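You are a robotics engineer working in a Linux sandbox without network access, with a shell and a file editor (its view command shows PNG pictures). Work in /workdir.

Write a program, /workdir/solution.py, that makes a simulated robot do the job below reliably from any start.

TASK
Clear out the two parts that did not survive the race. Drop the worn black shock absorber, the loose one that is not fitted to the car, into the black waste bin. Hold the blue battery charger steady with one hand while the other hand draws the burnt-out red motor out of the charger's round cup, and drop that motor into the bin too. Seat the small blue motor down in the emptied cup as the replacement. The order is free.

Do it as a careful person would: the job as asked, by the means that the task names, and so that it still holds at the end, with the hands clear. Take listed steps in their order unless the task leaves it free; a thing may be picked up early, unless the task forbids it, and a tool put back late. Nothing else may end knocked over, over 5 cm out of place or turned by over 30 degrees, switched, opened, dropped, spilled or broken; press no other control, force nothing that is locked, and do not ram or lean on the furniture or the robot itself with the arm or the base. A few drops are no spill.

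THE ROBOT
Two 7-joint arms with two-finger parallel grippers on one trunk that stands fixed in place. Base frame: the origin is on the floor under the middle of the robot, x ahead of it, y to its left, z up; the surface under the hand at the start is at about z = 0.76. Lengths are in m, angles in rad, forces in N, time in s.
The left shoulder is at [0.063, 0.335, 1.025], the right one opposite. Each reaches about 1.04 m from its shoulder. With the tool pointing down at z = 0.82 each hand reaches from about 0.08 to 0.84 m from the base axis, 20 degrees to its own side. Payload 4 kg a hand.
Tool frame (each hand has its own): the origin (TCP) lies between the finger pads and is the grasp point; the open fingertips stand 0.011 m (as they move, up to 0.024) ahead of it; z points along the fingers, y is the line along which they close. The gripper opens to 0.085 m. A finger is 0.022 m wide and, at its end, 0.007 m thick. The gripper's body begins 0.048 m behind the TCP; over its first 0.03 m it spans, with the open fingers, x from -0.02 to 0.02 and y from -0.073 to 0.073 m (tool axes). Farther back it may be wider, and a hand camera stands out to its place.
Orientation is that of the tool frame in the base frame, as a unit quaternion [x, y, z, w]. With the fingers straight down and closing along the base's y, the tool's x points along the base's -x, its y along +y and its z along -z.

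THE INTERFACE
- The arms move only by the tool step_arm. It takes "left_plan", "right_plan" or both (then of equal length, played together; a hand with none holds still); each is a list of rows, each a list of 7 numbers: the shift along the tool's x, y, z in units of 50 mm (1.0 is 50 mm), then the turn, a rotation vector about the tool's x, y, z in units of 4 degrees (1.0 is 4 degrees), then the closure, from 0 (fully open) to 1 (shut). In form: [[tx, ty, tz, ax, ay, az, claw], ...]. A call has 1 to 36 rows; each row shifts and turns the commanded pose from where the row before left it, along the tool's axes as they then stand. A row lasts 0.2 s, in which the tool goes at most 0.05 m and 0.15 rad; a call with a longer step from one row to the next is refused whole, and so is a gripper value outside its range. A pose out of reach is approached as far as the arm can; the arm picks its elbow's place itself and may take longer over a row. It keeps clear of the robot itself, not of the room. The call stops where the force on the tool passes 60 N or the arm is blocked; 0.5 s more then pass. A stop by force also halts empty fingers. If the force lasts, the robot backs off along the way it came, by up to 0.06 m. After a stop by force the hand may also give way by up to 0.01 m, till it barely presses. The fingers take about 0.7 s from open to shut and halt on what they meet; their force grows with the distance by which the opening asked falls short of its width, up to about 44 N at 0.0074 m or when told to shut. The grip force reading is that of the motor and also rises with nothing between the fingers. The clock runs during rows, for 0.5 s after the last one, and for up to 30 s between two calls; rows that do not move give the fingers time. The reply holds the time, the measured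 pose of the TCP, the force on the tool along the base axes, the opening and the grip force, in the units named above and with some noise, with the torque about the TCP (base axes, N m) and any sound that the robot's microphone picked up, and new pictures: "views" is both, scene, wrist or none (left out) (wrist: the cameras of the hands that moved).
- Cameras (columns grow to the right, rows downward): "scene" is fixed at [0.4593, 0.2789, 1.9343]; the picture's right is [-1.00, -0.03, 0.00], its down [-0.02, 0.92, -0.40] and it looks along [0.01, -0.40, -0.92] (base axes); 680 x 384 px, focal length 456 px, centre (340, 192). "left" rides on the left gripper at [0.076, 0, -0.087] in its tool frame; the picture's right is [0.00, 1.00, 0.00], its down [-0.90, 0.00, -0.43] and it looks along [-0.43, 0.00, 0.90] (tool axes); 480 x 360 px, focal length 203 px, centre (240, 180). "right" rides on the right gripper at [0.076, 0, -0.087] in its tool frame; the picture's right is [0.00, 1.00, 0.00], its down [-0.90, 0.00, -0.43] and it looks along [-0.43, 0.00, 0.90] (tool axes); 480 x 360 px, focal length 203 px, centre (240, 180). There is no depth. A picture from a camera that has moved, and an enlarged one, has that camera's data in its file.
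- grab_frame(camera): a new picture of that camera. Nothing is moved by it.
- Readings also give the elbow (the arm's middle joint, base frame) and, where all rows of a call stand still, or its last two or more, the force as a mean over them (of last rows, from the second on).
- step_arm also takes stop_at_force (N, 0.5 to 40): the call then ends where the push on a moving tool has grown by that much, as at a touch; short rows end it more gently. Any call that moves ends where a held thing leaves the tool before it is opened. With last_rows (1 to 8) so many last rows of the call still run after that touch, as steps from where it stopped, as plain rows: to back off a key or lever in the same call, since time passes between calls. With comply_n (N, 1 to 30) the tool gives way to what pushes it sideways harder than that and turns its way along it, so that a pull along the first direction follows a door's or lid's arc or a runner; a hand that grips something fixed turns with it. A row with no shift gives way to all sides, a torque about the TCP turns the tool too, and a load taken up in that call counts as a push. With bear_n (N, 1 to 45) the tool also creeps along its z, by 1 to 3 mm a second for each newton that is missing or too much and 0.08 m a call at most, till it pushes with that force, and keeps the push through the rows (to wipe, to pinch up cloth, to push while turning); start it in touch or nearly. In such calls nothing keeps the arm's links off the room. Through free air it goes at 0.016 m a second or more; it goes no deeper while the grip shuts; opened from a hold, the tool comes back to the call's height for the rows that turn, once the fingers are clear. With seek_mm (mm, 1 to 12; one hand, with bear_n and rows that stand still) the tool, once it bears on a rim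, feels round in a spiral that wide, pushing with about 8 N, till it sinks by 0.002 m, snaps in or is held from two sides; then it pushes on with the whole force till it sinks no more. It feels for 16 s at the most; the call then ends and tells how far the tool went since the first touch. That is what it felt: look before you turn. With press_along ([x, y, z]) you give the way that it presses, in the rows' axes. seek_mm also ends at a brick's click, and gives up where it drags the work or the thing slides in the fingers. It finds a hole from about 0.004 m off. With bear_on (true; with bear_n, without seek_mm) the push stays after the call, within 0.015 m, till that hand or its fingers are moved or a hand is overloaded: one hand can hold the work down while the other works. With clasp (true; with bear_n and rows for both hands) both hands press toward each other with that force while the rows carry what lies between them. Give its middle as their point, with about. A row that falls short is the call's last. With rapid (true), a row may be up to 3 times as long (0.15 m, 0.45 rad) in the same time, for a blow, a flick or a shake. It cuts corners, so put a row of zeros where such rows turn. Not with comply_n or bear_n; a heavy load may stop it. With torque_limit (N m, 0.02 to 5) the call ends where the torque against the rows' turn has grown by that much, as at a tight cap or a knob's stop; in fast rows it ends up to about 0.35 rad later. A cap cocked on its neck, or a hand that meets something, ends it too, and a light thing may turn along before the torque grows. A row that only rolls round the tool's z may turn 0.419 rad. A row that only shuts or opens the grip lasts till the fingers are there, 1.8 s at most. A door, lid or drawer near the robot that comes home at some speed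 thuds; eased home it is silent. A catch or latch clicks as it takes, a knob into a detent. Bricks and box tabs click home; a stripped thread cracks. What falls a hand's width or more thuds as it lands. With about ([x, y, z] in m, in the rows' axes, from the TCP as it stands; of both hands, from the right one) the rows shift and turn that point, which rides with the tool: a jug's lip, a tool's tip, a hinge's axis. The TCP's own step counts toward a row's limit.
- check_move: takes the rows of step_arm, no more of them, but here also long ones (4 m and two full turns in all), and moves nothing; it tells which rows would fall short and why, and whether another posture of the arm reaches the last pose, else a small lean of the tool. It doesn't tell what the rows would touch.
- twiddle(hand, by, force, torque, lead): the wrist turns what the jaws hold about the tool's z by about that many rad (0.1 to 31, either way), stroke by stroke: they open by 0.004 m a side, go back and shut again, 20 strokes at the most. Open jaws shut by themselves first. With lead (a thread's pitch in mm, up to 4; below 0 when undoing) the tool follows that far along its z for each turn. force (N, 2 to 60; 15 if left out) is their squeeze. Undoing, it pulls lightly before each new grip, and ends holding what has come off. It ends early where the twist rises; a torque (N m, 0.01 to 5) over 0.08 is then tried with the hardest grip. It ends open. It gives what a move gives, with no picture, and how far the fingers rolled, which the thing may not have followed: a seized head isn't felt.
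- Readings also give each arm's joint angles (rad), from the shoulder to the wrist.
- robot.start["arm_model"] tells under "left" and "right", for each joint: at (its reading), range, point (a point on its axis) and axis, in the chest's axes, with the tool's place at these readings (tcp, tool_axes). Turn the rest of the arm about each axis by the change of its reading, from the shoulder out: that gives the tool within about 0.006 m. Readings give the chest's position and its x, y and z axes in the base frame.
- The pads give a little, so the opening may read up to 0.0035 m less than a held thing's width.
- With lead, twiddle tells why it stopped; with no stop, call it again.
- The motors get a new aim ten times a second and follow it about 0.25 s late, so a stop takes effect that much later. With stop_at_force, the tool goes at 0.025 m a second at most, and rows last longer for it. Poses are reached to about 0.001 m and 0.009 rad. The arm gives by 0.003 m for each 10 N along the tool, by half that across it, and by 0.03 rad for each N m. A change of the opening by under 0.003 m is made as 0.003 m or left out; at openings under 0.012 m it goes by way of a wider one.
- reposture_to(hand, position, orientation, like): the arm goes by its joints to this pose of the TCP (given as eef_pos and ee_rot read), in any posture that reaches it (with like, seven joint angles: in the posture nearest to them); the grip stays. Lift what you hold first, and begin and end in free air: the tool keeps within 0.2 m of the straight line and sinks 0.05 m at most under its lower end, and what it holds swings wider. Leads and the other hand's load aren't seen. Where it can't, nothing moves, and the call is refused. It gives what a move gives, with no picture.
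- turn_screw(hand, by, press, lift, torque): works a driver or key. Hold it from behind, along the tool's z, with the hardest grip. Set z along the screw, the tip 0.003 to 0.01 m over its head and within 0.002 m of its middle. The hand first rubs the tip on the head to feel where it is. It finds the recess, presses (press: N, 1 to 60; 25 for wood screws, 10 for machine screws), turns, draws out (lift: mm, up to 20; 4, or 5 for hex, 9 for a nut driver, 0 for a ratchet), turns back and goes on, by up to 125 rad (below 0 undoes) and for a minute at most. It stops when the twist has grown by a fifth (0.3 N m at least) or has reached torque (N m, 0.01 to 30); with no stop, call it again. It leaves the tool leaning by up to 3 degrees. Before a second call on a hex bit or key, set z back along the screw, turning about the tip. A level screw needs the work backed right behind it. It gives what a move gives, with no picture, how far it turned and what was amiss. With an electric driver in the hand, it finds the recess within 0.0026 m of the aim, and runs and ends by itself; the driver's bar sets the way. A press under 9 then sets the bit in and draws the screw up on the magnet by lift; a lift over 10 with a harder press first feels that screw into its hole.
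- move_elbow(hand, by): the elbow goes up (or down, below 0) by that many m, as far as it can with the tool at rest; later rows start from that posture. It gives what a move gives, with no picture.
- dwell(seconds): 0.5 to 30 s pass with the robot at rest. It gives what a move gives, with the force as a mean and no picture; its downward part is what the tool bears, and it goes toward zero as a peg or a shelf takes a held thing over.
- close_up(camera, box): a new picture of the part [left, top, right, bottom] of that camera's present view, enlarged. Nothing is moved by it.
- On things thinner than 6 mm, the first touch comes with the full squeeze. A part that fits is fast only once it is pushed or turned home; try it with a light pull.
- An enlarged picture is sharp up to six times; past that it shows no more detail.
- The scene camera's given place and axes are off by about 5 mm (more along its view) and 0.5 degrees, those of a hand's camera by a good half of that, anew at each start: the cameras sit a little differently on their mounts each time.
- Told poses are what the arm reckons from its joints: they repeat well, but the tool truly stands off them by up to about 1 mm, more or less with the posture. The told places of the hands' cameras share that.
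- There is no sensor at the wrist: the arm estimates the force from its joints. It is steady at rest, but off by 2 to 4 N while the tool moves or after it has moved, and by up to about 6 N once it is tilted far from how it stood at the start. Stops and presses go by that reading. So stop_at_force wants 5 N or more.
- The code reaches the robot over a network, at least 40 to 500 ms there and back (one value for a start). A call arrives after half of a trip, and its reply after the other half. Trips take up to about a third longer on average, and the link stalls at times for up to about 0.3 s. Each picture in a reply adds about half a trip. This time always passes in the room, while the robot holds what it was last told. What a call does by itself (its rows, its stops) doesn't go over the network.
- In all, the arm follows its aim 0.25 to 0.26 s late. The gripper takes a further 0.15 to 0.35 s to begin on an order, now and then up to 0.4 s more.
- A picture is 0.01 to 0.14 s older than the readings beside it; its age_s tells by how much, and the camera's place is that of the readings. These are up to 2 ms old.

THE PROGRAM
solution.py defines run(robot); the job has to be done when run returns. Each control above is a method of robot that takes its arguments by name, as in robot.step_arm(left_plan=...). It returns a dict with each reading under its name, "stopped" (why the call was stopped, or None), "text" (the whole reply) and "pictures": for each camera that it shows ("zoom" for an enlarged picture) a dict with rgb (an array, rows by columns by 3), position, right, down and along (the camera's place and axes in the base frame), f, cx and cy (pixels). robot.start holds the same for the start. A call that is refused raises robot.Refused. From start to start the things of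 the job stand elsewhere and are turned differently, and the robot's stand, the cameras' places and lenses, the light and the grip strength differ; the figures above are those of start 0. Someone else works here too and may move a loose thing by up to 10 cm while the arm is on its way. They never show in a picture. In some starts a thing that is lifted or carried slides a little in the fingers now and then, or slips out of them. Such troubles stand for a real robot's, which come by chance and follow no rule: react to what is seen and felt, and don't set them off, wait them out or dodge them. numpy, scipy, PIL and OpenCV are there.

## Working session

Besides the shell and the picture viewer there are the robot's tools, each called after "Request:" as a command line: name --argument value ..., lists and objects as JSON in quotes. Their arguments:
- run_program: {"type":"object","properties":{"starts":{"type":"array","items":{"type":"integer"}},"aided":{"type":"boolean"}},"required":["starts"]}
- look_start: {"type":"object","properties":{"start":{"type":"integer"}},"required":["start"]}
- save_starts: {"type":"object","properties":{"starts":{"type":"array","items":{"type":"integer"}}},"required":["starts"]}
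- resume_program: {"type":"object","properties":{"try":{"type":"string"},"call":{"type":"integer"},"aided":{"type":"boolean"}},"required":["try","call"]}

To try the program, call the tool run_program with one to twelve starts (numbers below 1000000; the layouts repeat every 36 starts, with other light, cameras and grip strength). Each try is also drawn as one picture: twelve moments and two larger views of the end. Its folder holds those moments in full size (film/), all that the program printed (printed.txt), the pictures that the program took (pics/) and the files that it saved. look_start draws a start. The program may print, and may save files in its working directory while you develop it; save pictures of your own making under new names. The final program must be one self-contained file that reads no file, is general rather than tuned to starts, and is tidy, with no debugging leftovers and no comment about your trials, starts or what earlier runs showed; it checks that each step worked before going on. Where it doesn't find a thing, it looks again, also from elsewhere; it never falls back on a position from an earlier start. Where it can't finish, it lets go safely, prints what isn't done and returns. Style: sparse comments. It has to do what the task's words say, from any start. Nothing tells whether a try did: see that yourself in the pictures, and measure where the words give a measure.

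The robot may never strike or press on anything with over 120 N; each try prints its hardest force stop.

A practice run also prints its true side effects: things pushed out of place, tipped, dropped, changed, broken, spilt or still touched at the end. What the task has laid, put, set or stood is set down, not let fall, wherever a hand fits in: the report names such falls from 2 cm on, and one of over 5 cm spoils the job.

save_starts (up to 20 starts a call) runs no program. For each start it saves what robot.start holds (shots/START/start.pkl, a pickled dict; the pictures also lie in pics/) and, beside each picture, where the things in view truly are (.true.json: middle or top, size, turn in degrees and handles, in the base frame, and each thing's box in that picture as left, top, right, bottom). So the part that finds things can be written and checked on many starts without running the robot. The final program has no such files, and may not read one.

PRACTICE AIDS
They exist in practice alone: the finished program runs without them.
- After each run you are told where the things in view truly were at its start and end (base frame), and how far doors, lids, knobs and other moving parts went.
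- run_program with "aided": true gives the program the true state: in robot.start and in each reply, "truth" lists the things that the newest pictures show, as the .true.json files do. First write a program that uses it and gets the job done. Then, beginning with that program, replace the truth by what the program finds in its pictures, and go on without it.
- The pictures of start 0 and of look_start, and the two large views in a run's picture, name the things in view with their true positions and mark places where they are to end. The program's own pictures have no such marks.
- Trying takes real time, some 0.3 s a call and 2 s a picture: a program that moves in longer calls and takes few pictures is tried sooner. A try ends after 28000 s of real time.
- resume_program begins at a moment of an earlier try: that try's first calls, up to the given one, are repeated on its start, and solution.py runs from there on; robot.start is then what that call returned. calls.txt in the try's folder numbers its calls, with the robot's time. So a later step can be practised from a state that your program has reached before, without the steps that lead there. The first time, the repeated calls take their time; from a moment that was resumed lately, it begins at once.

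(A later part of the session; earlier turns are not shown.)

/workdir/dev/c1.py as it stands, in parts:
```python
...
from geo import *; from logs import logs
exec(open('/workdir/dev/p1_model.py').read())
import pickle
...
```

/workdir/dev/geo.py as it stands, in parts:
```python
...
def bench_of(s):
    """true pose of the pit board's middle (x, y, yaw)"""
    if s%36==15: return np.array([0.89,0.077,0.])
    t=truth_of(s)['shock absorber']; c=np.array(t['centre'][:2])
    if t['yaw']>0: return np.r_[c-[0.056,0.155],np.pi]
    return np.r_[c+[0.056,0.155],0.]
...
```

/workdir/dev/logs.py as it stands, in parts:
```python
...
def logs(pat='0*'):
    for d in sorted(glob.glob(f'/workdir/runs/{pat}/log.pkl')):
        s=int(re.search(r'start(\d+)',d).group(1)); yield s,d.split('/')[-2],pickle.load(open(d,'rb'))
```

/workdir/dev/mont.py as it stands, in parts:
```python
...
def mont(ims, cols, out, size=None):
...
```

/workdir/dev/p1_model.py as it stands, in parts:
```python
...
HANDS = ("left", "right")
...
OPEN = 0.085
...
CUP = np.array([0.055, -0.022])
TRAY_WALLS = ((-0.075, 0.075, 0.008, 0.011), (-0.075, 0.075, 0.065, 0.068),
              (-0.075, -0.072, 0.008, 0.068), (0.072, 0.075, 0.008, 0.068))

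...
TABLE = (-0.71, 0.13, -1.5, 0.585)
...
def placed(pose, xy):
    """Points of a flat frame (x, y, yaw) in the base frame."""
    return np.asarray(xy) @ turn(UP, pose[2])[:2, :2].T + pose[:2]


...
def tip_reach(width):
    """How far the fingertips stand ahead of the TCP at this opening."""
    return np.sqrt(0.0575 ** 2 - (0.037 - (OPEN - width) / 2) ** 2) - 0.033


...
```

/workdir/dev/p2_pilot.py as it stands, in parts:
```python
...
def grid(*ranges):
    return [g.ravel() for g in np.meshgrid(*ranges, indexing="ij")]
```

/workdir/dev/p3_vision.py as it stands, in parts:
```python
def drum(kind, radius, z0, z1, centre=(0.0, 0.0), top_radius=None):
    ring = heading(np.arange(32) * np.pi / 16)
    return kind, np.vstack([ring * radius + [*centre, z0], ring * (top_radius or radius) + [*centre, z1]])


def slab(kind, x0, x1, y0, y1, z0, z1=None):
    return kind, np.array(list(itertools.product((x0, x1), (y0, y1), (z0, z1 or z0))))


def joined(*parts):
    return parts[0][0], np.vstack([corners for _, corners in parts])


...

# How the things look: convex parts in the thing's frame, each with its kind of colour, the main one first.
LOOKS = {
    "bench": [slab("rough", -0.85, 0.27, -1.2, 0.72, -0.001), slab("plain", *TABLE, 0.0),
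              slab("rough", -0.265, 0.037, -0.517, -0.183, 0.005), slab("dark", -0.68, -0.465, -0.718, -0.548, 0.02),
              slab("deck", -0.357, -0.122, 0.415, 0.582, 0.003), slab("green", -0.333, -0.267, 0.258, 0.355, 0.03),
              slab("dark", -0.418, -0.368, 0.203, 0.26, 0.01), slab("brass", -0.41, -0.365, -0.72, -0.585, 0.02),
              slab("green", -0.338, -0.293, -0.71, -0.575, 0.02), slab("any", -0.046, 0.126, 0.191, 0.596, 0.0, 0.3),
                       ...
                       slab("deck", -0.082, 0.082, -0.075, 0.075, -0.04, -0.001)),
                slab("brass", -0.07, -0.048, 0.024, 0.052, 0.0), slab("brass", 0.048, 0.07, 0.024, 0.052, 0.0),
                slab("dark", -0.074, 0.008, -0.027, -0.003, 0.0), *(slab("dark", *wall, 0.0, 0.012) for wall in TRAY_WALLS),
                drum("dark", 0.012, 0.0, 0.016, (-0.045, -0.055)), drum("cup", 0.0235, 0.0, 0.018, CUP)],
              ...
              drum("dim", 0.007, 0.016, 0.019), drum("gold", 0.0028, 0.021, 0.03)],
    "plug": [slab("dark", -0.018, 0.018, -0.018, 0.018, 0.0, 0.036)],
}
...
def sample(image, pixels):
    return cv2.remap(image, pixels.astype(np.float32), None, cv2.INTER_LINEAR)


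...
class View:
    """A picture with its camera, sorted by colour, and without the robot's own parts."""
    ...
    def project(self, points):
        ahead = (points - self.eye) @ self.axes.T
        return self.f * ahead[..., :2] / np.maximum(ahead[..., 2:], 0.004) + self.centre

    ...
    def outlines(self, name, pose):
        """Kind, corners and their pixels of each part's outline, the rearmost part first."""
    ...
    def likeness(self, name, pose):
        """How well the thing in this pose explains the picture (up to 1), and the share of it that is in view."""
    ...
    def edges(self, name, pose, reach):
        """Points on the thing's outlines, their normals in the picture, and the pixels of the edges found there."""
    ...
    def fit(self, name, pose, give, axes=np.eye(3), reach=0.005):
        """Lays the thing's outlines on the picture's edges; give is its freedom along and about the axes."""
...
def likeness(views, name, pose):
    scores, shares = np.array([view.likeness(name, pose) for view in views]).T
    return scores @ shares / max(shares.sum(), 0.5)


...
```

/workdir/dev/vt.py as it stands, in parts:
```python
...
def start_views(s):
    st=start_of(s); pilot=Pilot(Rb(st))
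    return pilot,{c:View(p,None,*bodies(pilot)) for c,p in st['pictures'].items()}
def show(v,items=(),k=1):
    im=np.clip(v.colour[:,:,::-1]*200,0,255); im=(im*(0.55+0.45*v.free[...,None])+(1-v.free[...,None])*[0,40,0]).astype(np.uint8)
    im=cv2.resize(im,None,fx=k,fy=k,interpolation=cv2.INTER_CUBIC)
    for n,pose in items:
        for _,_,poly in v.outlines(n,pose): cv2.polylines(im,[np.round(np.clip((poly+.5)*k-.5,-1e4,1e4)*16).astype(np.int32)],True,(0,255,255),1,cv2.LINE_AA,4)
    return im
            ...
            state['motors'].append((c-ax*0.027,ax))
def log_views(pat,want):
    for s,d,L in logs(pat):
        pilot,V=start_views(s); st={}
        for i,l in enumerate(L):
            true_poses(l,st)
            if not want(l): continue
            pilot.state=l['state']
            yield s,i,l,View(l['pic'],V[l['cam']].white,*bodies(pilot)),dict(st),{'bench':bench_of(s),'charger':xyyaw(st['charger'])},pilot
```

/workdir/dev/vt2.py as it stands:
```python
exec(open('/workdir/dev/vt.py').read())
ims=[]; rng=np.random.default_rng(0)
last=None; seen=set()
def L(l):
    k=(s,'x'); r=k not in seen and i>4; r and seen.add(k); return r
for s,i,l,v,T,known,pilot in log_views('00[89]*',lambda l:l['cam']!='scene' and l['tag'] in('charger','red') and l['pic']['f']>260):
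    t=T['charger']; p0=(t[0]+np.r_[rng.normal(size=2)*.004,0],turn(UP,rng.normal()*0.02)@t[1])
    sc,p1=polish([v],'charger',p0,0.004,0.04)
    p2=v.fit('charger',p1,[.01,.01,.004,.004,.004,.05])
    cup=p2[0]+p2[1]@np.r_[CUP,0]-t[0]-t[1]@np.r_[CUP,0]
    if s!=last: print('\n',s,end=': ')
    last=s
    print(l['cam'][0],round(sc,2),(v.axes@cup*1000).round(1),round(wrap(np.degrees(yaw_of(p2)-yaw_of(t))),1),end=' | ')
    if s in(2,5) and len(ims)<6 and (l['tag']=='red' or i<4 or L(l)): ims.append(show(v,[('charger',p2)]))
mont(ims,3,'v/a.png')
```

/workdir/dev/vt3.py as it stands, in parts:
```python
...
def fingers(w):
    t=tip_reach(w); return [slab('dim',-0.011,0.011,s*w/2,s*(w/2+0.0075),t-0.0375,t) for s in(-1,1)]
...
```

View /workdir/v/a.png

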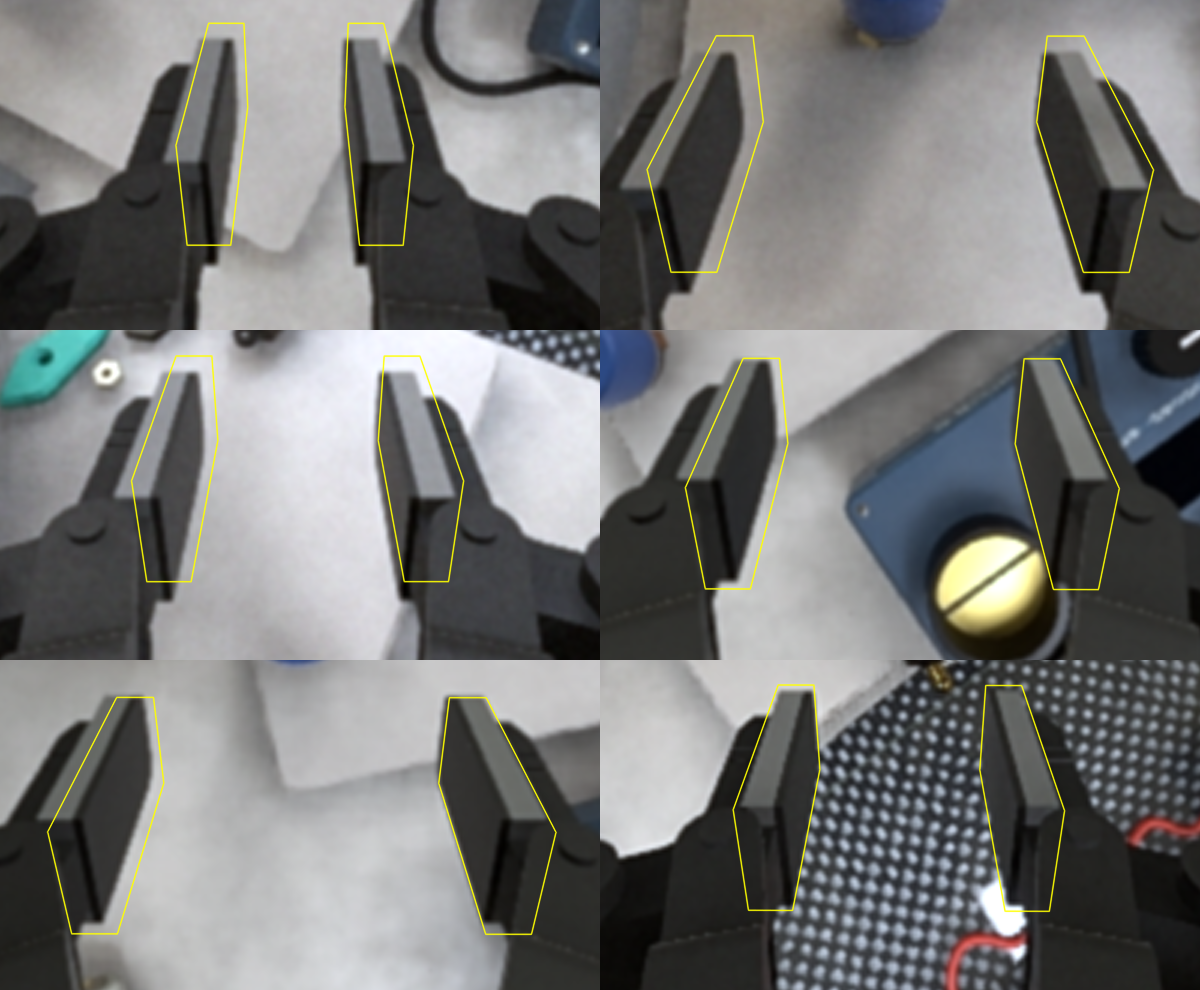

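```bash
cd /workdir; python3 - <<'E'
p='/workdir/dev/p3_vision.py'; s=open(p).read()
s=s.replace('''# How the things look''','''def finger_looks(side):
    inner, outer, tip = side * OPEN / 2, side * (OPEN / 2 + 0.0075), tip_reach(OPEN)
    return [slab("dark", -0.011, 0.011, inner, outer, tip - 0.0375, tip),
            slab("any", 0.011, 0.011, inner, outer, tip - 0.0375, tip - 1e-4)]


# How the things look''')
s=s.replace('''    "plug": [''','''    "fingers": finger_looks(-1) + finger_looks(1),
    "plug": [''')
s+='''

def mount_error(view, tool):
    """How far a hand's camera truly sits from its told place, in the tool frame, judged by the open fingers."""
    found = []
    for shift in itertools.product((-0.005, 0, 0.005), repeat=2):
        pose = view.fit("fingers", (tool[0] + shift @ view.axes[:2], tool[1]), [0.006] * 3 + [0] * 3, reach=0.004)
        points, normals, pixels = view.edges("fingers", pose, 2)
        misses = ((view.project(points @ pose[1].T + pose[0]) - pixels) * normals).sum(1)
        error = (tool[0] - pose[0]) @ tool[1]
        found.append((np.sum(np.abs(misses) < 0.7) - np.sum((error / 0.005) ** 2), error))
    return max(found, key=lambda f: f[0])
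'''
open(p,'w').write(s)
p='/workdir/dev/vt.py'; s=open(p).read()
s=s.replace('''def log_views(pat,want):
    for s,d,L in logs(pat):
        pilot,V=start_views(s); st={}
''','''def calib(pilot,V):
    return {h:mount_error(View(pilot.robot.start['pictures'][h],V[h].white,np.empty((0,3)),np.empty(0)),pilot.pose(h)) for h in HANDS}
def log_views(pat,want):
    for s,d,L in logs(pat):
        pilot,V=start_views(s); st={}; E=calib(pilot,V)
''').replace('''            pilot.state=l['state']
''','''            pilot.state=l['state']
            if l['cam']!='scene': l['pic']['position']=l['pic']['position']+pilot.pose(l['cam'])[1]@E[l['cam']][1]
''')
open(p,'w').write(s)
E
cat > dev/vt4.py <<'E'
exec(open('/workdir/dev/vt.py').read())
ims=[]
for s in range(40):
    pilot,V=start_views(s); E=calib(pilot,V)
    print(s,*[(int(E[h][0]),(E[h][1]*1000).round(1).tolist()) for h in HANDS],end='\n' if s%2 else ' | ')
    for h in HANDS:
        v=V[h]; v.free[:]=1; p,r=pilot.pose(h); im=show(v,[('fingers',(p-r@E[h][1],r))],2); ims.append((E[h][0],np.hstack([im[400:620,190:390],im[400:620,570:770]])))
ims.sort(key=lambda x:x[0]); mont([i for _,i in ims[:6]+ims[-3:]],3,'v/a.png')
E
python3 dev/vt4.py; cp v/a.png v/b.png; python3 dev/vt2.py
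```

```text
0 (47, [3.5, 4.2, 3.2]) (41, [-4.1, -1.0, 2.5]) | 1 (48, [0.9, -0.1, 1.1]) (48, [-3.6, -3.5, 2.1])
2 (42, [2.7, 0.2, 0.6]) (64, [-1.0, -4.0, 1.2]) | 3 (44, [-1.9, -1.7, 1.4]) (50, [-4.4, -0.9, 0.9])
4 (43, [-1.4, 4.6, 2.7]) (53, [0.5, -3.3, -1.7]) | 5 (45, [-2.4, -1.9, -2.4]) (52, [-1.1, -3.8, 1.0])
6 (43, [-1.8, -0.2, 0.2]) (49, [-0.9, 0.1, 0.1]) | 7 (49, [0.2, 0.7, -2.0]) (52, [2.1, 0.4, -2.4])
8 (41, [-2.7, 1.8, 0.3]) (39, [-3.3, 5.8, 0.2]) | 9 (61, [-4.7, -1.2, 1.6]) (46, [-1.9, -1.0, -2.1])
10 (52, [-3.1, 2.6, -1.5]) (43, [-2.7, -0.3, 1.2]) | 11 (46, [-0.8, 4.8, 2.5]) (53, [-1.0, -2.5, 1.0])
12 (51, [-3.4, 2.4, 1.5]) (49, [-5.3, 1.5, -2.1]) | 13 (66, [1.3, -1.5, 1.2]) (50, [0.2, -2.3, -4.3])
14 (46, [-0.0, -2.2, -2.4]) (41, [-2.4, -0.8, 2.1]) | 15 (48, [1.7, 2.7, 1.6]) (48, [-0.1, 1.3, -1.4])
16 (35, [-2.8, -4.8, 1.9]) (40, [-0.7, 0.4, -0.2]) | 17 (45, [-1.5, 0.3, -1.0]) (37, [-0.7, 0.7, 4.9])
18 (55, [-0.5, 2.9, 0.6]) (55, [-1.0, 0.3, 1.1]) | 19 (48, [-2.6, 2.6, 0.6]) (52, [-0.9, 1.9, 4.5])
20 (44, [-4.5, -0.3, 3.0]) (48, [-2.4, -0.4, -1.6]) | 21 (57, [-1.2, 0.8, -1.8]) (53, [1.4, -0.1, 1.9])
22 (49, [-2.8, 2.0, 2.1]) (55, [-1.7, 3.5, 0.6]) | 23 (45, [-2.5, 5.1, -1.4]) (47, [-3.0, 1.1, 1.2])
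24 (52, [-0.5, -0.8, -1.5]) (49, [-2.8, 1.2, 2.4]) | 25 (52, [0.9, 1.0, 1.6]) (56, [-3.7, 0.9, 3.6])
26 (50, [1.4, 0.8, -1.9]) (53, [-2.2, 1.5, 1.9]) | 27 (61, [2.1, 1.2, 0.0]) (44, [2.3, 0.1, 0.2])
28 (51, [-0.3, 0.5, 2.1]) (54, [-3.7, 0.9, 4.1]) | 29 (51, [-0.6, -0.3, -1.4]) (54, [-3.3, -1.8, 2.3])
30 (38, [1.9, -1.0, 3.4]) (51, [-0.1, 1.1, -0.7]) | 31 (50, [-0.9, 1.0, 1.6]) (51, [-5.8, 1.2, -0.5])
32 (48, [-4.1, -0.7, -2.5]) (50, [-3.3, -0.2, 2.5]) | 33 (58, [-0.9, -2.2, 1.3]) (42, [2.0, -1.5, 2.2])
34 (42, [-1.3, -0.5, 0.6]) (61, [1.9, -1.8, 1.8]) | 35 (53, [-0.7, 2.1, 0.4]) (52, [-0.1, -1.0, 3.7])
36 (52, [0.0, 1.0, -0.6]) (45, [-0.0, 3.4, -1.0]) | 37 (54, [-1.3, 0.2, -1.2]) (57, [0.4, -0.6, 0.1])
38 (53, [-1.1, 1.5, -1.4]) (55, [0.8, 1.6, -1.8]) | 39 (38, [2.1, 3.9, 0.1]) (49, [-5.0, 1.1, 1.3])

 0: r 0.75 [-0.4  1.3  3.2] 0.4 | l 0.86 [ 1.1 -1.8 -5. ] -0.4 | l 0.83 [ 1.9 -3.9 -1.3] -0.8 | l 0.84 [ 2.3 -4.3 -2.1] -0.8 | 
 1: l 0.73 [-0.9  3.2  2.4] 0.4 | r 0.86 [-0.8  1.5 -1.4] 0.1 | l 0.58 [-0.6  2.   1.8] 0.0 | l 0.69 [-0.4  3.  -3.4] 0.2 | 
 5: r 0.77 [2.5 1.5 7.1] 0.0 | l 0.85 [-0.1  0.3 -0.4] -0.1 | l 0.17 [2.3 4.4 3. ] -0.5 | l 0.19 [3.1 4.4 3.9] -0.3 | 
 8: r 0.81 [-1.4  4.   2. ] -0.1 | l 0.77 [ 0.5  2.9 -0.4] 0.2 | l 0.62 [-1.1  3.7  2.2] 0.1 | l 0.62 [-0.6  4.   2. ] 0.1 | 
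 10: l 0.67 [1.3 0.8 6.1] 0.6 | r 0.84 [-1.8  1.9 -1. ] 0.9 | r 0.53 [-1.8  1.8  0.6] 1.3 | l 0.69 [-0.4  0.6  6.2] 0.2 | l 0.72 [-0.8  0.7  5.5] 0.2 | 
 11: l 0.7 [0.6 0.5 7.9] -0.2 | r 0.73 [0.6 0.3 1.7] -0.5 | l 0.59 [-0.1  0.9  6.8] -0.2 | l 0.7 [-1.2  1.7  5.6] -0.3 | 
 2: l 0.7 [ 2.  -1.3  9.8] 0.1 | r 0.81 [ 0.7 -0.4  0.9] 0.2 | l 0.61 [-1.3 -0.6  8.8] -0.2 | l 0.68 [-1.3 -0.8  8.1] -0.0 | 
 3: l 0.73 [0.7 1.9 3.7] -0.0 | r 0.81 [ 1.9  2.  -2.5] 0.0 | r 0.0 [-0.  -1.9 -0.2] 1.2 | l 0.0 [1.  0.8 0.8] -1.5 | l 0.0 [3.7 0.6 4.2] 0.5 | l 0.0 [0.9 1.7 2.5] -2.0 | 
 4: l 0.75 [1.1 1.  1.5] 0.3 | r 0.85 [-0.6  0.1 -0.6] 0.2 | 
 6: r 0.76 [-0.6  0.8  2.2] -0.1 | l 0.62 [-1.1 -0.9 -0.3] 0.6 | l 0.69 [-0.5 -0.2  1.1] -0.2 | l 0.73 [-0.5 -0.   0.8] -0.2 | 
 7: r 0.75 [-1.9  2.4  7.3] 0.6 | l 0.84 [-2.1  0.6  0.7] -0.5 | l 0.78 [ 2.5 -2.2  4.8] -0.8 | l 0.81 [ 2.6 -2.3  2.7] -0.8 | 
 9: r 0.67 [-2.1  1.5  4.2] -0.0 | l 0.83 [-0.2 -0.2  2.6] 0.3 | l 0.62 [0.2 1.8 4.7] 0.1 | l 0.66 [0.3 1.4 5.5] 0.2 | 
```

View /workdir/v/b.png

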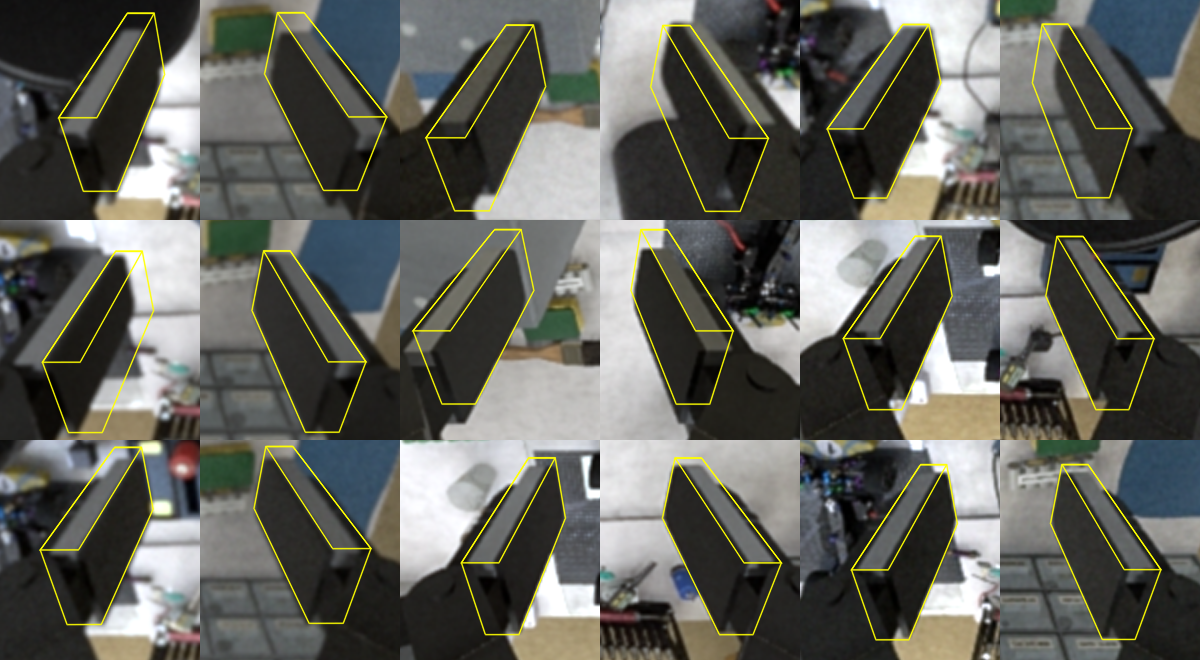

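```bash
cd /workdir; python3 - <<'E'
p='/workdir/dev/p3_vision.py'; s=open(p).read()
a=s.index('def finger_looks'); b=s.index('# How the things look')
s=s[:a]+s[b:]
s=s.replace('''    "fingers": finger_looks(-1) + finger_looks(1),\n''','')
s=s[:s.index('def mount_error')]+'''def mount_error(view, tool):
    """How far a hand's camera sits from its told place, in the tool frame, judged by the open fingers' pads."""
    y, tip = OPEN / 2, tip_reach(OPEN)
    # The ends of each edge of a pad, and the direction of its lighter side.
    edges = np.array([[(0.011, y, tip - 0.035), (0.011, y, tip - 0.002), (0, 1, 0)],
                      [(0.011, y + 0.0075, tip - 0.035), (0.011, y + 0.0075, tip - 0.018), (0, -1, 0)],
                      [(0.011, y + 0.001, tip - 0.0375), (0.011, y + 0.006, tip - 0.0375), (0, 0, 1)],
                      [(-0.011, y, tip - 0.035), (-0.011, y, tip - 0.004), (0, -1, 0)],
                      [(-0.008, y, tip), (0.009, y, tip), (0, -1, 0)]])
    edges = np.vstack([edges, edges * [1, -1, 1]])
    points = np.linspace(edges[:, 0], edges[:, 1], 7)
    lighter, darker = ((points + side * edges[:, 2]).reshape(-1, 3) for side in (0.0008, -0.0008))
    light, error = np.log(view.colour.mean(2) + 0.05), np.zeros(3)
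    for step in (0.001, 0.0002):
        errors = error + np.transpose(grid(np.arange(-11, 12), np.arange(-11, 12), np.arange(-18, 19))) * step @ view.axes
        a, b = (sample(light, view.project(tool[0] + side @ tool[1].T - errors[:, None])) for side in (lighter, darker))
        contrast = np.tanh((a - b) / 0.35).mean(1)
        error = errors[np.argmax(contrast)]
    return contrast.max(), error @ tool[1]
'''
open(p,'w').write(s)
p='/workdir/dev/vt4.py'; s=open(p).read()
s=s.replace("ims=[]","ims=[]; t=tip_reach(OPEN); LOOKS['fingers']=[slab('dim',x,0.011,k*OPEN/2,k*(OPEN/2+0.0075),t-0.0375,t) for k in(-1,1) for x in(-.011,.011)]; A=[]")
s=s.replace("    print(s,*[(int(E[h][0]),(E[h][1]*1000).round(1).tolist()) for h in HANDS],end='\\n' if s%2 else ' | ')\n","    A+=[[E[h][0],*(V[h].axes@pilot.pose(h)[1]@E[h][1]*1000)] for h in HANDS]\n")
s+="print(np.mean(A,0).round(2),np.std(A,0).round(2),np.min(A,0).round(2),np.max(A,0).round(2))\n"
open(p,'w').write(s)
E
python3 dev/vt4.py; cp v/a.png v/b.png; python3 dev/vt2.py
```

```text
[ 0.71  0.19 -0.06  1.95] [0.07 1.91 1.49 3.19] [ 0.48 -4.8  -4.2  -4.8 ] [0.82 6.8  3.6  9.4 ]

 0: r 0.75 [-0.3  0.5  4.4] 0.3 | l 0.82 [-1.4  0.2  1.5] -0.6 | l 0.74 [-0.8 -1.7  4.8] -0.7 | l 0.74 [-0.5 -2.1  4.5] -0.8 | 
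 1: l 0.7 [-0.5  1.2  4. ] 0.4 | r 0.84 [-0.3 -0.5  0.6] 0.1 | l 0.55 [-0.3 -0.3  3.2] -0.3 | l 0.67 [-0.1  0.9 -1.9] 0.2 | 
 5: r 0.77 [2.3 0.6 5.7] 0.1 | l 0.84 [ 0.2 -2.1 -0.1] -0.1 | l 0.18 [2.6 2.1 3.4] -0.4 | l 0.2 [3.4 2.  4.2] -0.3 | 
 8: r 0.74 [-0.4  0.8  4.4] -0.2 | l 0.72 [ 0.3 -0.2  1. ] 0.2 | l 0.59 [-1.3  0.5  3.6] 0.1 | l 0.6 [-0.7  0.9  3.3] 0.1 | 
 10: l 0.64 [ 1.4 -1.2  6.4] 0.6 | r 0.81 [-1.7 -0.8  1.1] 0.9 | r 0.52 [-1.2 -0.8  1.2] 1.1 | l 0.69 [-0.4 -1.4  6.4] 0.2 | l 0.72 [-0.7 -1.3  5.7] 0.2 | 
 11: l 0.72 [0.1 0.1 6.7] -0.2 | r 0.73 [ 0.2 -0.6  1.3] -0.5 | l 0.63 [-0.3  0.4  5.7] -0.2 | l 0.71 [-1.7  1.2  4.5] -0.3 | 
 2: l 0.74 [ 1.7 -1.1  6.2] 0.2 | r 0.79 [ 0.7 -0.6  1.4] 0.2 | l 0.68 [-2.  -0.4  5.2] -0.0 | l 0.73 [-2.1 -0.4  4.2] -0.1 | 
 3: l 0.7 [ 0.6 -0.2  5.2] 0.0 | r 0.82 [ 2.1 -1.4 -1.6] 0.1 | r 0.0 [-0.  -1.9 -0.2] 1.2 | l 0.0 [1.  0.8 0.8] -1.5 | l 0.0 [ 0.7 -1.3  7.7] 1.4 | l 0.0 [ 1.3 -0.3  4.2] -1.9 | 
 4: l 0.7 [-1.   0.6  5.6] 0.3 | r 0.84 [-0.6 -0.1 -0.1] 0.2 | 
 6: r 0.76 [-0.7  1.2  3.3] -0.1 | l 0.59 [-0.7 -0.4  2.1] 0.6 | l 0.66 [-0.1  0.2  3.6] -0.2 | l 0.71 [ 0.2 -0.2  1.9] -0.4 | 
 7: r 0.76 [-2.1  1.1  6.6] 0.6 | l 0.84 [-2.6 -0.2  0. ] -0.4 | l 0.78 [ 2.  -3.1  4.2] -0.8 | l 0.82 [ 2.  -3.2  2.1] -0.8 | 
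 9: r 0.67 [-2.1  0.2  3.3] -0.0 | l 0.84 [-0.2 -1.7  2.4] 0.3 | l 0.62 [0.2 0.2 5. ] 0.2 | l 0.67 [ 0.3 -0.1  5.4] 0.2 | 
```

View /workdir/v/b.png

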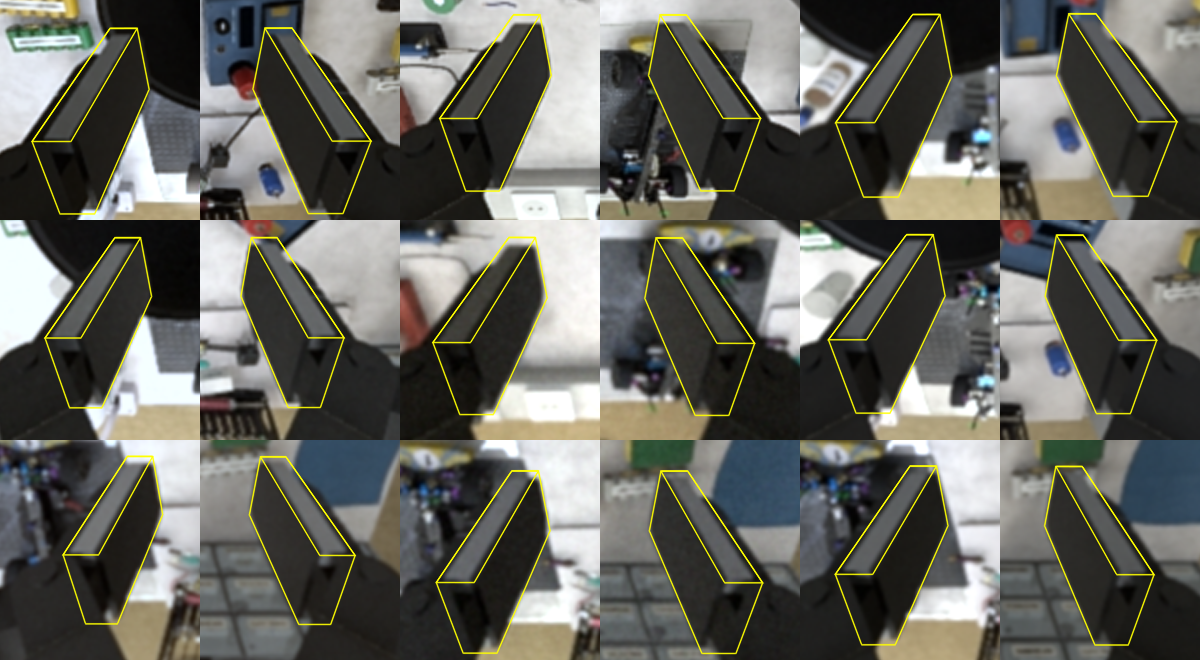

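```bash
cd /workdir; cat > dev/vt5.py <<'E'
exec(open('/workdir/dev/vt.py').read())
for s in (0,1,2,5,7,10,11,15):
    pilot,V=start_views(s); b=bench_of(s); out=[]
    for h in HANDS:
        v=V[h]; X=np.c_[placed(b,np.c_[np.full(300,TABLE[0]),np.linspace(-1,0.58,300)]),np.full(300,0.76)]
        uv=v.project(X); uv=uv[(uv[:,0]>3)&(uv[:,0]<476)&(uv[:,1]>12)]
        if len(uv)<50: continue
        t=np.arange(-10,10.1,0.25); g=sample(v.colour.mean(2),uv[:,None]+np.c_[0*t,t]); d=g[:,4:]-g[:,:-4]; k=d.argmax(1); ok=d.max(1)>0.15
        y=uv[ok,1]+t[k[ok]+2]; x=(uv[ok,0]-240)/203
        for _ in range(4):
            c=np.polyfit(x,y,2); r=y-np.polyval(c,x); m=np.abs(r)<max(2*r.std(),.3); x,y=x[m],y[m]
        out.append(f"{h} v={c[2]:.0f} quad={c[0]:.2f}px k1={c[0]/(c[2]-180):.4f} rms={r.std():.2f} n={len(x)} span={x.min():.1f},{x.max():.1f}")
    print(s,*out)
E
python3 dev/vt5.py
```

```text
0 left v=43 quad=0.48px k1=-0.0035 rms=0.14 n=160 span=-1.2,1.1 right v=29 quad=0.23px k1=-0.0015 rms=0.18 n=175 span=-1.2,1.2
1 left v=41 quad=0.35px k1=-0.0025 rms=0.33 n=137 span=-0.8,1.1 right v=32 quad=-0.07px k1=0.0005 rms=0.27 n=118 span=-1.2,1.1
2 left v=41 quad=0.49px k1=-0.0035 rms=0.11 n=147 span=-1.1,1.2 right v=35 quad=-0.58px k1=0.0040 rms=0.14 n=107 span=-1.2,1.1
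5 left v=40 quad=-0.81px k1=0.0058 rms=0.44 n=157 span=-1.1,0.9 right v=46 quad=0.44px k1=-0.0033 rms=0.11 n=166 span=-1.2,1.2
7 left v=69 quad=0.47px k1=-0.0043 rms=0.12 n=186 span=-1.2,1.1 right v=63 quad=0.10px k1=-0.0009 rms=0.06 n=202 span=-1.2,1.2
10 left v=29 quad=-0.17px k1=0.0011 rms=0.23 n=168 span=-1.1,1.2 right v=52 quad=-0.03px k1=0.0002 rms=0.23 n=190 span=-1.2,1.2
11 left v=61 quad=0.12px k1=-0.0010 rms=0.05 n=179 span=-1.2,1.1 right v=61 quad=0.09px k1=-0.0008 rms=0.24 n=202 span=-1.2,1.2
15 left v=35 quad=-0.03px k1=0.0002 rms=0.08 n=184 span=-1.1,1.2 right v=50 quad=-0.05px k1=0.0004 rms=0.07 n=202 span=-1.2,1.2
```

```bash
cd /workdir; python3 - <<'E'
p='/workdir/dev/p3_vision.py'; s=open(p).read()
s=s.replace("[[(0.011, y, tip - 0.035), (0.011, y, tip - 0.002), (0, 1, 0)]","[[(0.011, y + 0.0014, tip - 0.035), (0.011, y + 0.0014, tip - 0.002), (0, 1, 0)]")
s=s.replace("(0.011, y + 0.001, tip - 0.0375), (0.011, y + 0.006, tip - 0.0375)","(0.011, y + 0.002, tip - 0.0375), (0.011, y + 0.007, tip - 0.0375)")
open(p,'w').write(s)
E
python3 dev/vt4.py
cat > dev/vt6.py <<'E'
exec(open('/workdir/dev/vt.py').read())
R={}; D=[]
for s,i,l,v,T,known,pilot in log_views('00[89]*',lambda l:l['cam']!='scene' and l['tag'] in('charger','red') and l['pic']['f']>260):
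    t=T['charger']
    if v.likeness('charger',t)[0]<0.3: continue
    p=v.fit('charger',t,[.01,.01,.004,.004,.004,.05])
    D.append((l['tag']=='red',*(v.axes@(p[0]+p[1]@np.r_[CUP,0]-t[0]-t[1]@np.r_[CUP,0])*1000)))
    P,N,U=v.edges('charger',p,4); W=P@p[1].T+p[0]
    m=-((v.project(W)-U)*N).sum(1)
    J=np.stack([((v.project(W+p[1][:,k]*1e-3)-v.project(W))*N).sum(1) for k in(0,1)],1)
    for x,j,mm in zip(P,J,m):
        k=np.argmax(np.abs(j))
        if abs(np.hypot(*(x[:2]-CUP))-.0235)<3e-4: key=('cup','xy'[k]+'+-'[int(j[k]<0)],round(x[2]*1000) if min(x[2],.018-x[2])<1e-5 else -1)
        elif abs(np.hypot(*(x[:2]-[-.045,-.055]))-.012)<3e-4: key=('dial','xy'[k]+'+-'[int(j[k]<0)],0)
        elif abs(j[k])>3*abs(j[1-k]): key=('xy'[k]+'+-'[int(j[k]<0)],round(x[k]*1000,1),round(x[2]*1000))
        else: continue
        R.setdefault(key,[]).append(mm/np.linalg.norm(j))
D=np.array(D)
for k in(0,1): print(k,D[D[:,0]==k,1:].mean(0).round(1),D[D[:,0]==k,1:].std(0).round(1))
print('outward mm:',' | '.join(f'{k[0]} {k[1]} z{k[2]}: {np.median(r):+.2f} ({len(r)})' for k,r in sorted(R.items(),key=lambda x:str(x[0])) if len(r)>40))
E
python3 dev/vt6.py
```

```text
[ 0.85  0.22 -0.38  0.81] [0.06 1.96 1.52 3.21] [ 0.64 -5.   -4.6  -5.6 ] [0.93 6.6  3.4  8.4 ]
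0 [-0.  -0.4  3.4] [1.3 1.2 1.5]
1 [-0.5 -0.9 -0.1] [1.1 0.5 0.6]
outward mm: cup x+ z0: +0.68 (61) | cup x+ z18: +0.18 (464) | cup x- z0: -0.93 (172) | cup x- z18: -0.28 (453) | cup y+ z-1: +0.24 (63) | cup y+ z0: -0.25 (114) | cup y+ z18: -0.26 (361) | cup y- z-1: -0.00 (53) | cup y- z0: +0.03 (70) | cup y- z18: +0.25 (519) | dial x+ z0: -0.82 (200) | dial x- z0: +0.02 (186) | dial y+ z0: -0.40 (227) | dial y- z0: -0.14 (209) | x+ -48.0 z0: +0.13 (323) | x+ -72.0 z0: +0.05 (169) | x+ -72.0 z12: +0.37 (206) | x+ 70.0 z0: -0.96 (199) | x+ 75.0 z0: -0.03 (80) | x+ 75.0 z12: -0.16 (766) | x+ 8.0 z0: +0.03 (468) | x+ 85.0 z-1: +0.03 (1642) | x+ 85.0 z-40: +0.04 (89) | x- -70.0 z0: -0.46 (140) | x- -74.0 z0: -0.87 (211) | x- -75.0 z0: +0.10 (239) | x- -75.0 z12: +0.14 (191) | x- -85.0 z-1: +0.33 (467) | x- -85.0 z-40: +0.14 (208) | x- 48.0 z0: +0.39 (485) | x- 72.0 z0: +0.57 (485) | y+ -3.0 z0: +0.11 (1237) | y+ 11.0 z0: +0.54 (773) | y+ 11.0 z12: +0.59 (1404) | y+ 52.0 z0: -0.19 (509) | y+ 68.0 z0: -0.16 (589) | y+ 68.0 z12: -0.14 (946) | y+ 75.0 z-1: +0.22 (711) | y+ 75.0 z-40: +0.18 (284) | y- -27.0 z0: -0.32 (1074) | y- -75.0 z-1: +0.07 (1837) | y- -75.0 z-40: +0.02 (104) | y- 24.0 z0: +0.09 (641) | y- 65.0 z0: +0.96 (661) | y- 65.0 z12: +1.05 (468) | y- 8.0 z0: -0.00 (1566) | y- 8.0 z12: +0.13 (686)
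```

```bash
cd /workdir; python3 - <<'E'
p='/workdir/dev/p3_vision.py'; s=open(p).read()
s=s.replace("-0.07, -0.048, 0.024, 0.052","-0.069, -0.047, 0.024, 0.052").replace("0.048, 0.07, 0.024, 0.052","0.047, 0.069, 0.024, 0.052").replace("-0.074, 0.008, -0.027, -0.003","-0.073, 0.008, -0.027, -0.003")
open(p,'w').write(s)
p='/workdir/dev/p1_model.py'; s=open(p).read()
s=s.replace("0.008, 0.011), (-0.075, 0.075, 0.065, 0.068)","0.008, 0.012), (-0.075, 0.075, 0.064, 0.068)").replace("(-0.075, -0.072, 0.008, 0.068), (0.072, 0.075","(-0.075, -0.071, 0.008, 0.068), (0.071, 0.075")
open(p,'w').write(s)
E
python3 dev/vt6.py
```

```text
0 [-0.  -0.3  3.2] [1.3 1.1 1.1]
1 [-0.4 -0.8  1.1] [0.9 0.5 0.9]
outward mm: cup x+ z0: +0.45 (88) | cup x+ z18: +0.12 (494) | cup x- z-1: -0.60 (45) | cup x- z0: -0.82 (200) | cup x- z18: -0.10 (504) | cup y+ z-1: +0.20 (65) | cup y+ z0: -0.26 (138) | cup y+ z18: -0.04 (464) | cup y- z-1: -0.01 (52) | cup y- z0: -0.10 (84) | cup y- z18: +0.12 (573) | dial x+ z0: -0.85 (194) | dial x- z0: -0.00 (208) | dial y+ z0: -0.26 (256) | dial y- z0: -0.28 (199) | x+ -47.0 z0: -0.55 (307) | x+ -71.0 z0: -0.44 (190) | x+ -71.0 z12: -0.15 (226) | x+ 69.0 z0: -0.12 (351) | x+ 75.0 z0: -0.54 (83) | x+ 75.0 z12: -0.41 (687) | x+ 8.0 z0: -0.21 (436) | x+ 85.0 z-1: +0.00 (1644) | x+ 85.0 z-40: +0.08 (132) | x- -69.0 z0: +0.01 (185) | x- -73.0 z0: -0.22 (287) | x- -75.0 z0: -0.06 (194) | x- -75.0 z12: -0.01 (252) | x- -85.0 z-1: +0.07 (605) | x- -85.0 z-40: +0.12 (211) | x- 47.0 z0: -0.08 (566) | x- 71.0 z0: -0.04 (585) | x- 71.0 z12: +0.02 (57) | y+ -3.0 z0: +0.48 (1129) | y+ 12.0 z0: -0.12 (749) | y+ 12.0 z12: -0.03 (1795) | y+ 52.0 z0: -0.22 (602) | y+ 68.0 z0: -0.14 (647) | y+ 68.0 z12: -0.22 (963) | y+ 75.0 z-1: +0.54 (670) | y+ 75.0 z-40: +0.06 (294) | y- -27.0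 z0: -0.66 (986) | y- -75.0 z-1: +0.01 (1899) | y- -75.0 z-40: +0.03 (112) | y- 24.0 z0: -0.08 (730) | y- 64.0 z0: +0.03 (1098) | y- 64.0 z12: +0.03 (670) | y- 8.0 z0: -0.12 (1489) | y- 8.0 z12: -0.03 (748)
```

```bash
cd /workdir; cat > dev/vt7.py <<'E'
exec(open('/workdir/dev/vt.py').read())
def model(g):
    return [joined(slab("deck",-.085,.085,-.072,.072,g['foot'],g['deck']),slab("deck",-.082,.082,-.075,.075,g['foot'],g['deck'])),
      slab("brass",-g['px']-.011,-g['px']+.011,g['py']-.014,g['py']+.014,g['pz']),slab("brass",g['px']-.011,g['px']+.011,g['py']-.014,g['py']+.014,g['pz']),
      slab("dark",g['dx0'],g['dx1'],g['dy0'],g['dy1'],g['dz']),*(slab("dark",*w,g['wz0'],g['wz']) for w in TRAY_WALLS),
      drum("dark",g['dr'],g['wz0'],g['dh'],(g['dcx'],g['dcy'])),drum("cup",g['cr'],g['wz0'],g['ch'],(g['cx'],g['cy']))]
G=dict(foot=-.04,deck=-.001,px=.058,py=.038,pz=0.,dx0=-.073,dx1=.008,dy0=-.027,dy1=-.003,dz=0.,wz0=0.,wz=.012,dr=.012,dh=.016,dcx=-.045,dcy=-.055,cr=.0235,ch=.018,cx=.055,cy=-.022)
data=[(v,T['charger']) for s,i,l,v,T,known,pilot in log_views('00[89]*',lambda l:l['cam']!='scene' and l['tag'] in('charger','red') and l['pic']['f']>260) if v.likeness('charger',T['charger'])[0]>0.3]
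keys=list(G)
for it in range(3):
    LOOKS['charger']=model(G); allv=np.vstack([c for _,c in LOOKS['charger']])
    dV=np.array([(np.vstack([c for _,c in model({**G,k:G[k]+1e-3})])-allv) for k in keys])
    H=np.eye(len(keys))/3**2; b=np.zeros(len(keys)); D=[]; rs=[]
    for v,t in data:
        p=v.fit('charger',t,[.01,.01,.004,.004,.004,.05]); d=(p[0]-t[0])*1000; D.append(v.axes@d)
        P,N,U=v.edges('charger',p,4); W=P@p[1].T+p[0]; m=((v.project(W)-U)*N).sum(1)
        # which hull edge each point lies on
        dP=np.zeros((len(keys),len(P),3)); best=np.full(len(P),9.)
        for _,c,_ in v.outlines('charger',p):
            idx=[np.argmin(np.abs(allv-x).sum(1)) for x in c]
            for i0,i1 in zip(idx,np.roll(idx,-1)):
                e=allv[i1]-allv[i0]; u=np.clip((P-allv[i0])@e/max(e@e,1e-12),0,1); dd=np.linalg.norm(allv[i0]+u[:,None]*e-P,axis=1); w=dd<best-1e-9
                best[w]=dd[w]; dP[:,w]=(dV[:,i0,None]*(1-u[w,None])+dV[:,i1,None]*u[w,None])
        def J(dW): return ((v.project(W+dW)-v.project(W))*N).sum(1)
        Jg=np.array([J(x@p[1].T) for x in dP]); Jp=np.array([J(e*1e-3) for e in np.eye(3)]+[J(np.cross(e*.01,W-p[0])) for e in np.eye(3)])
        w=1/(1+(m/.8)**2)**2*60/len(m)/.5**2; A=np.vstack([Jg,Jp]); HH=(A*w)@A.T; bb=(A*w)@m; n=len(keys); rs.append(np.median(np.abs(m)))
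        pr=np.array([1/1.5**2]*3+[1/.5**2]*2+[1e-3]); HH[n:,n:]+=np.diag(pr); bb[n:n+3]+=pr[:3]*d
        K=HH[:n,n:]@np.linalg.inv(HH[n:,n:]); H+=HH[:n,:n]-K@HH[n:,:n]; b+=bb[:n]-K@bb[n:]
    x=-np.linalg.solve(H,b); print(np.mean(D,0).round(1),np.std(D,0).round(1),np.mean(rs).round(3))
    for k,dx in zip(keys,x): G[k]+=dx*1e-3
print({k:round(float(v)*1000,1) for k,v in G.items()})
E
python3 dev/vt7.py
```

```text
[-0.1 -0.5  2.6] [1.3 1.  1.4] 0.393
[-0.1 -0.1  0.9] [1.3 1.2 1.1] 0.303
[-0.1 -0.   0.3] [1.3 1.2 1.1] 0.263
{'foot': -42.2, 'deck': -2.0, 'px': 58.2, 'py': 38.0, 'pz': -3.2, 'dx0': -72.7, 'dx1': 7.7, 'dy0': -26.2, 'dy1': -2.4, 'dz': -2.6, 'wz0': -2.5, 'wz': 8.6, 'dr': 11.8, 'dh': 12.7, 'dcx': -45.6, 'dcy': -54.8, 'cr': 23.6, 'ch': 15.3, 'cx': 55.4, 'cy': -22.3}
```

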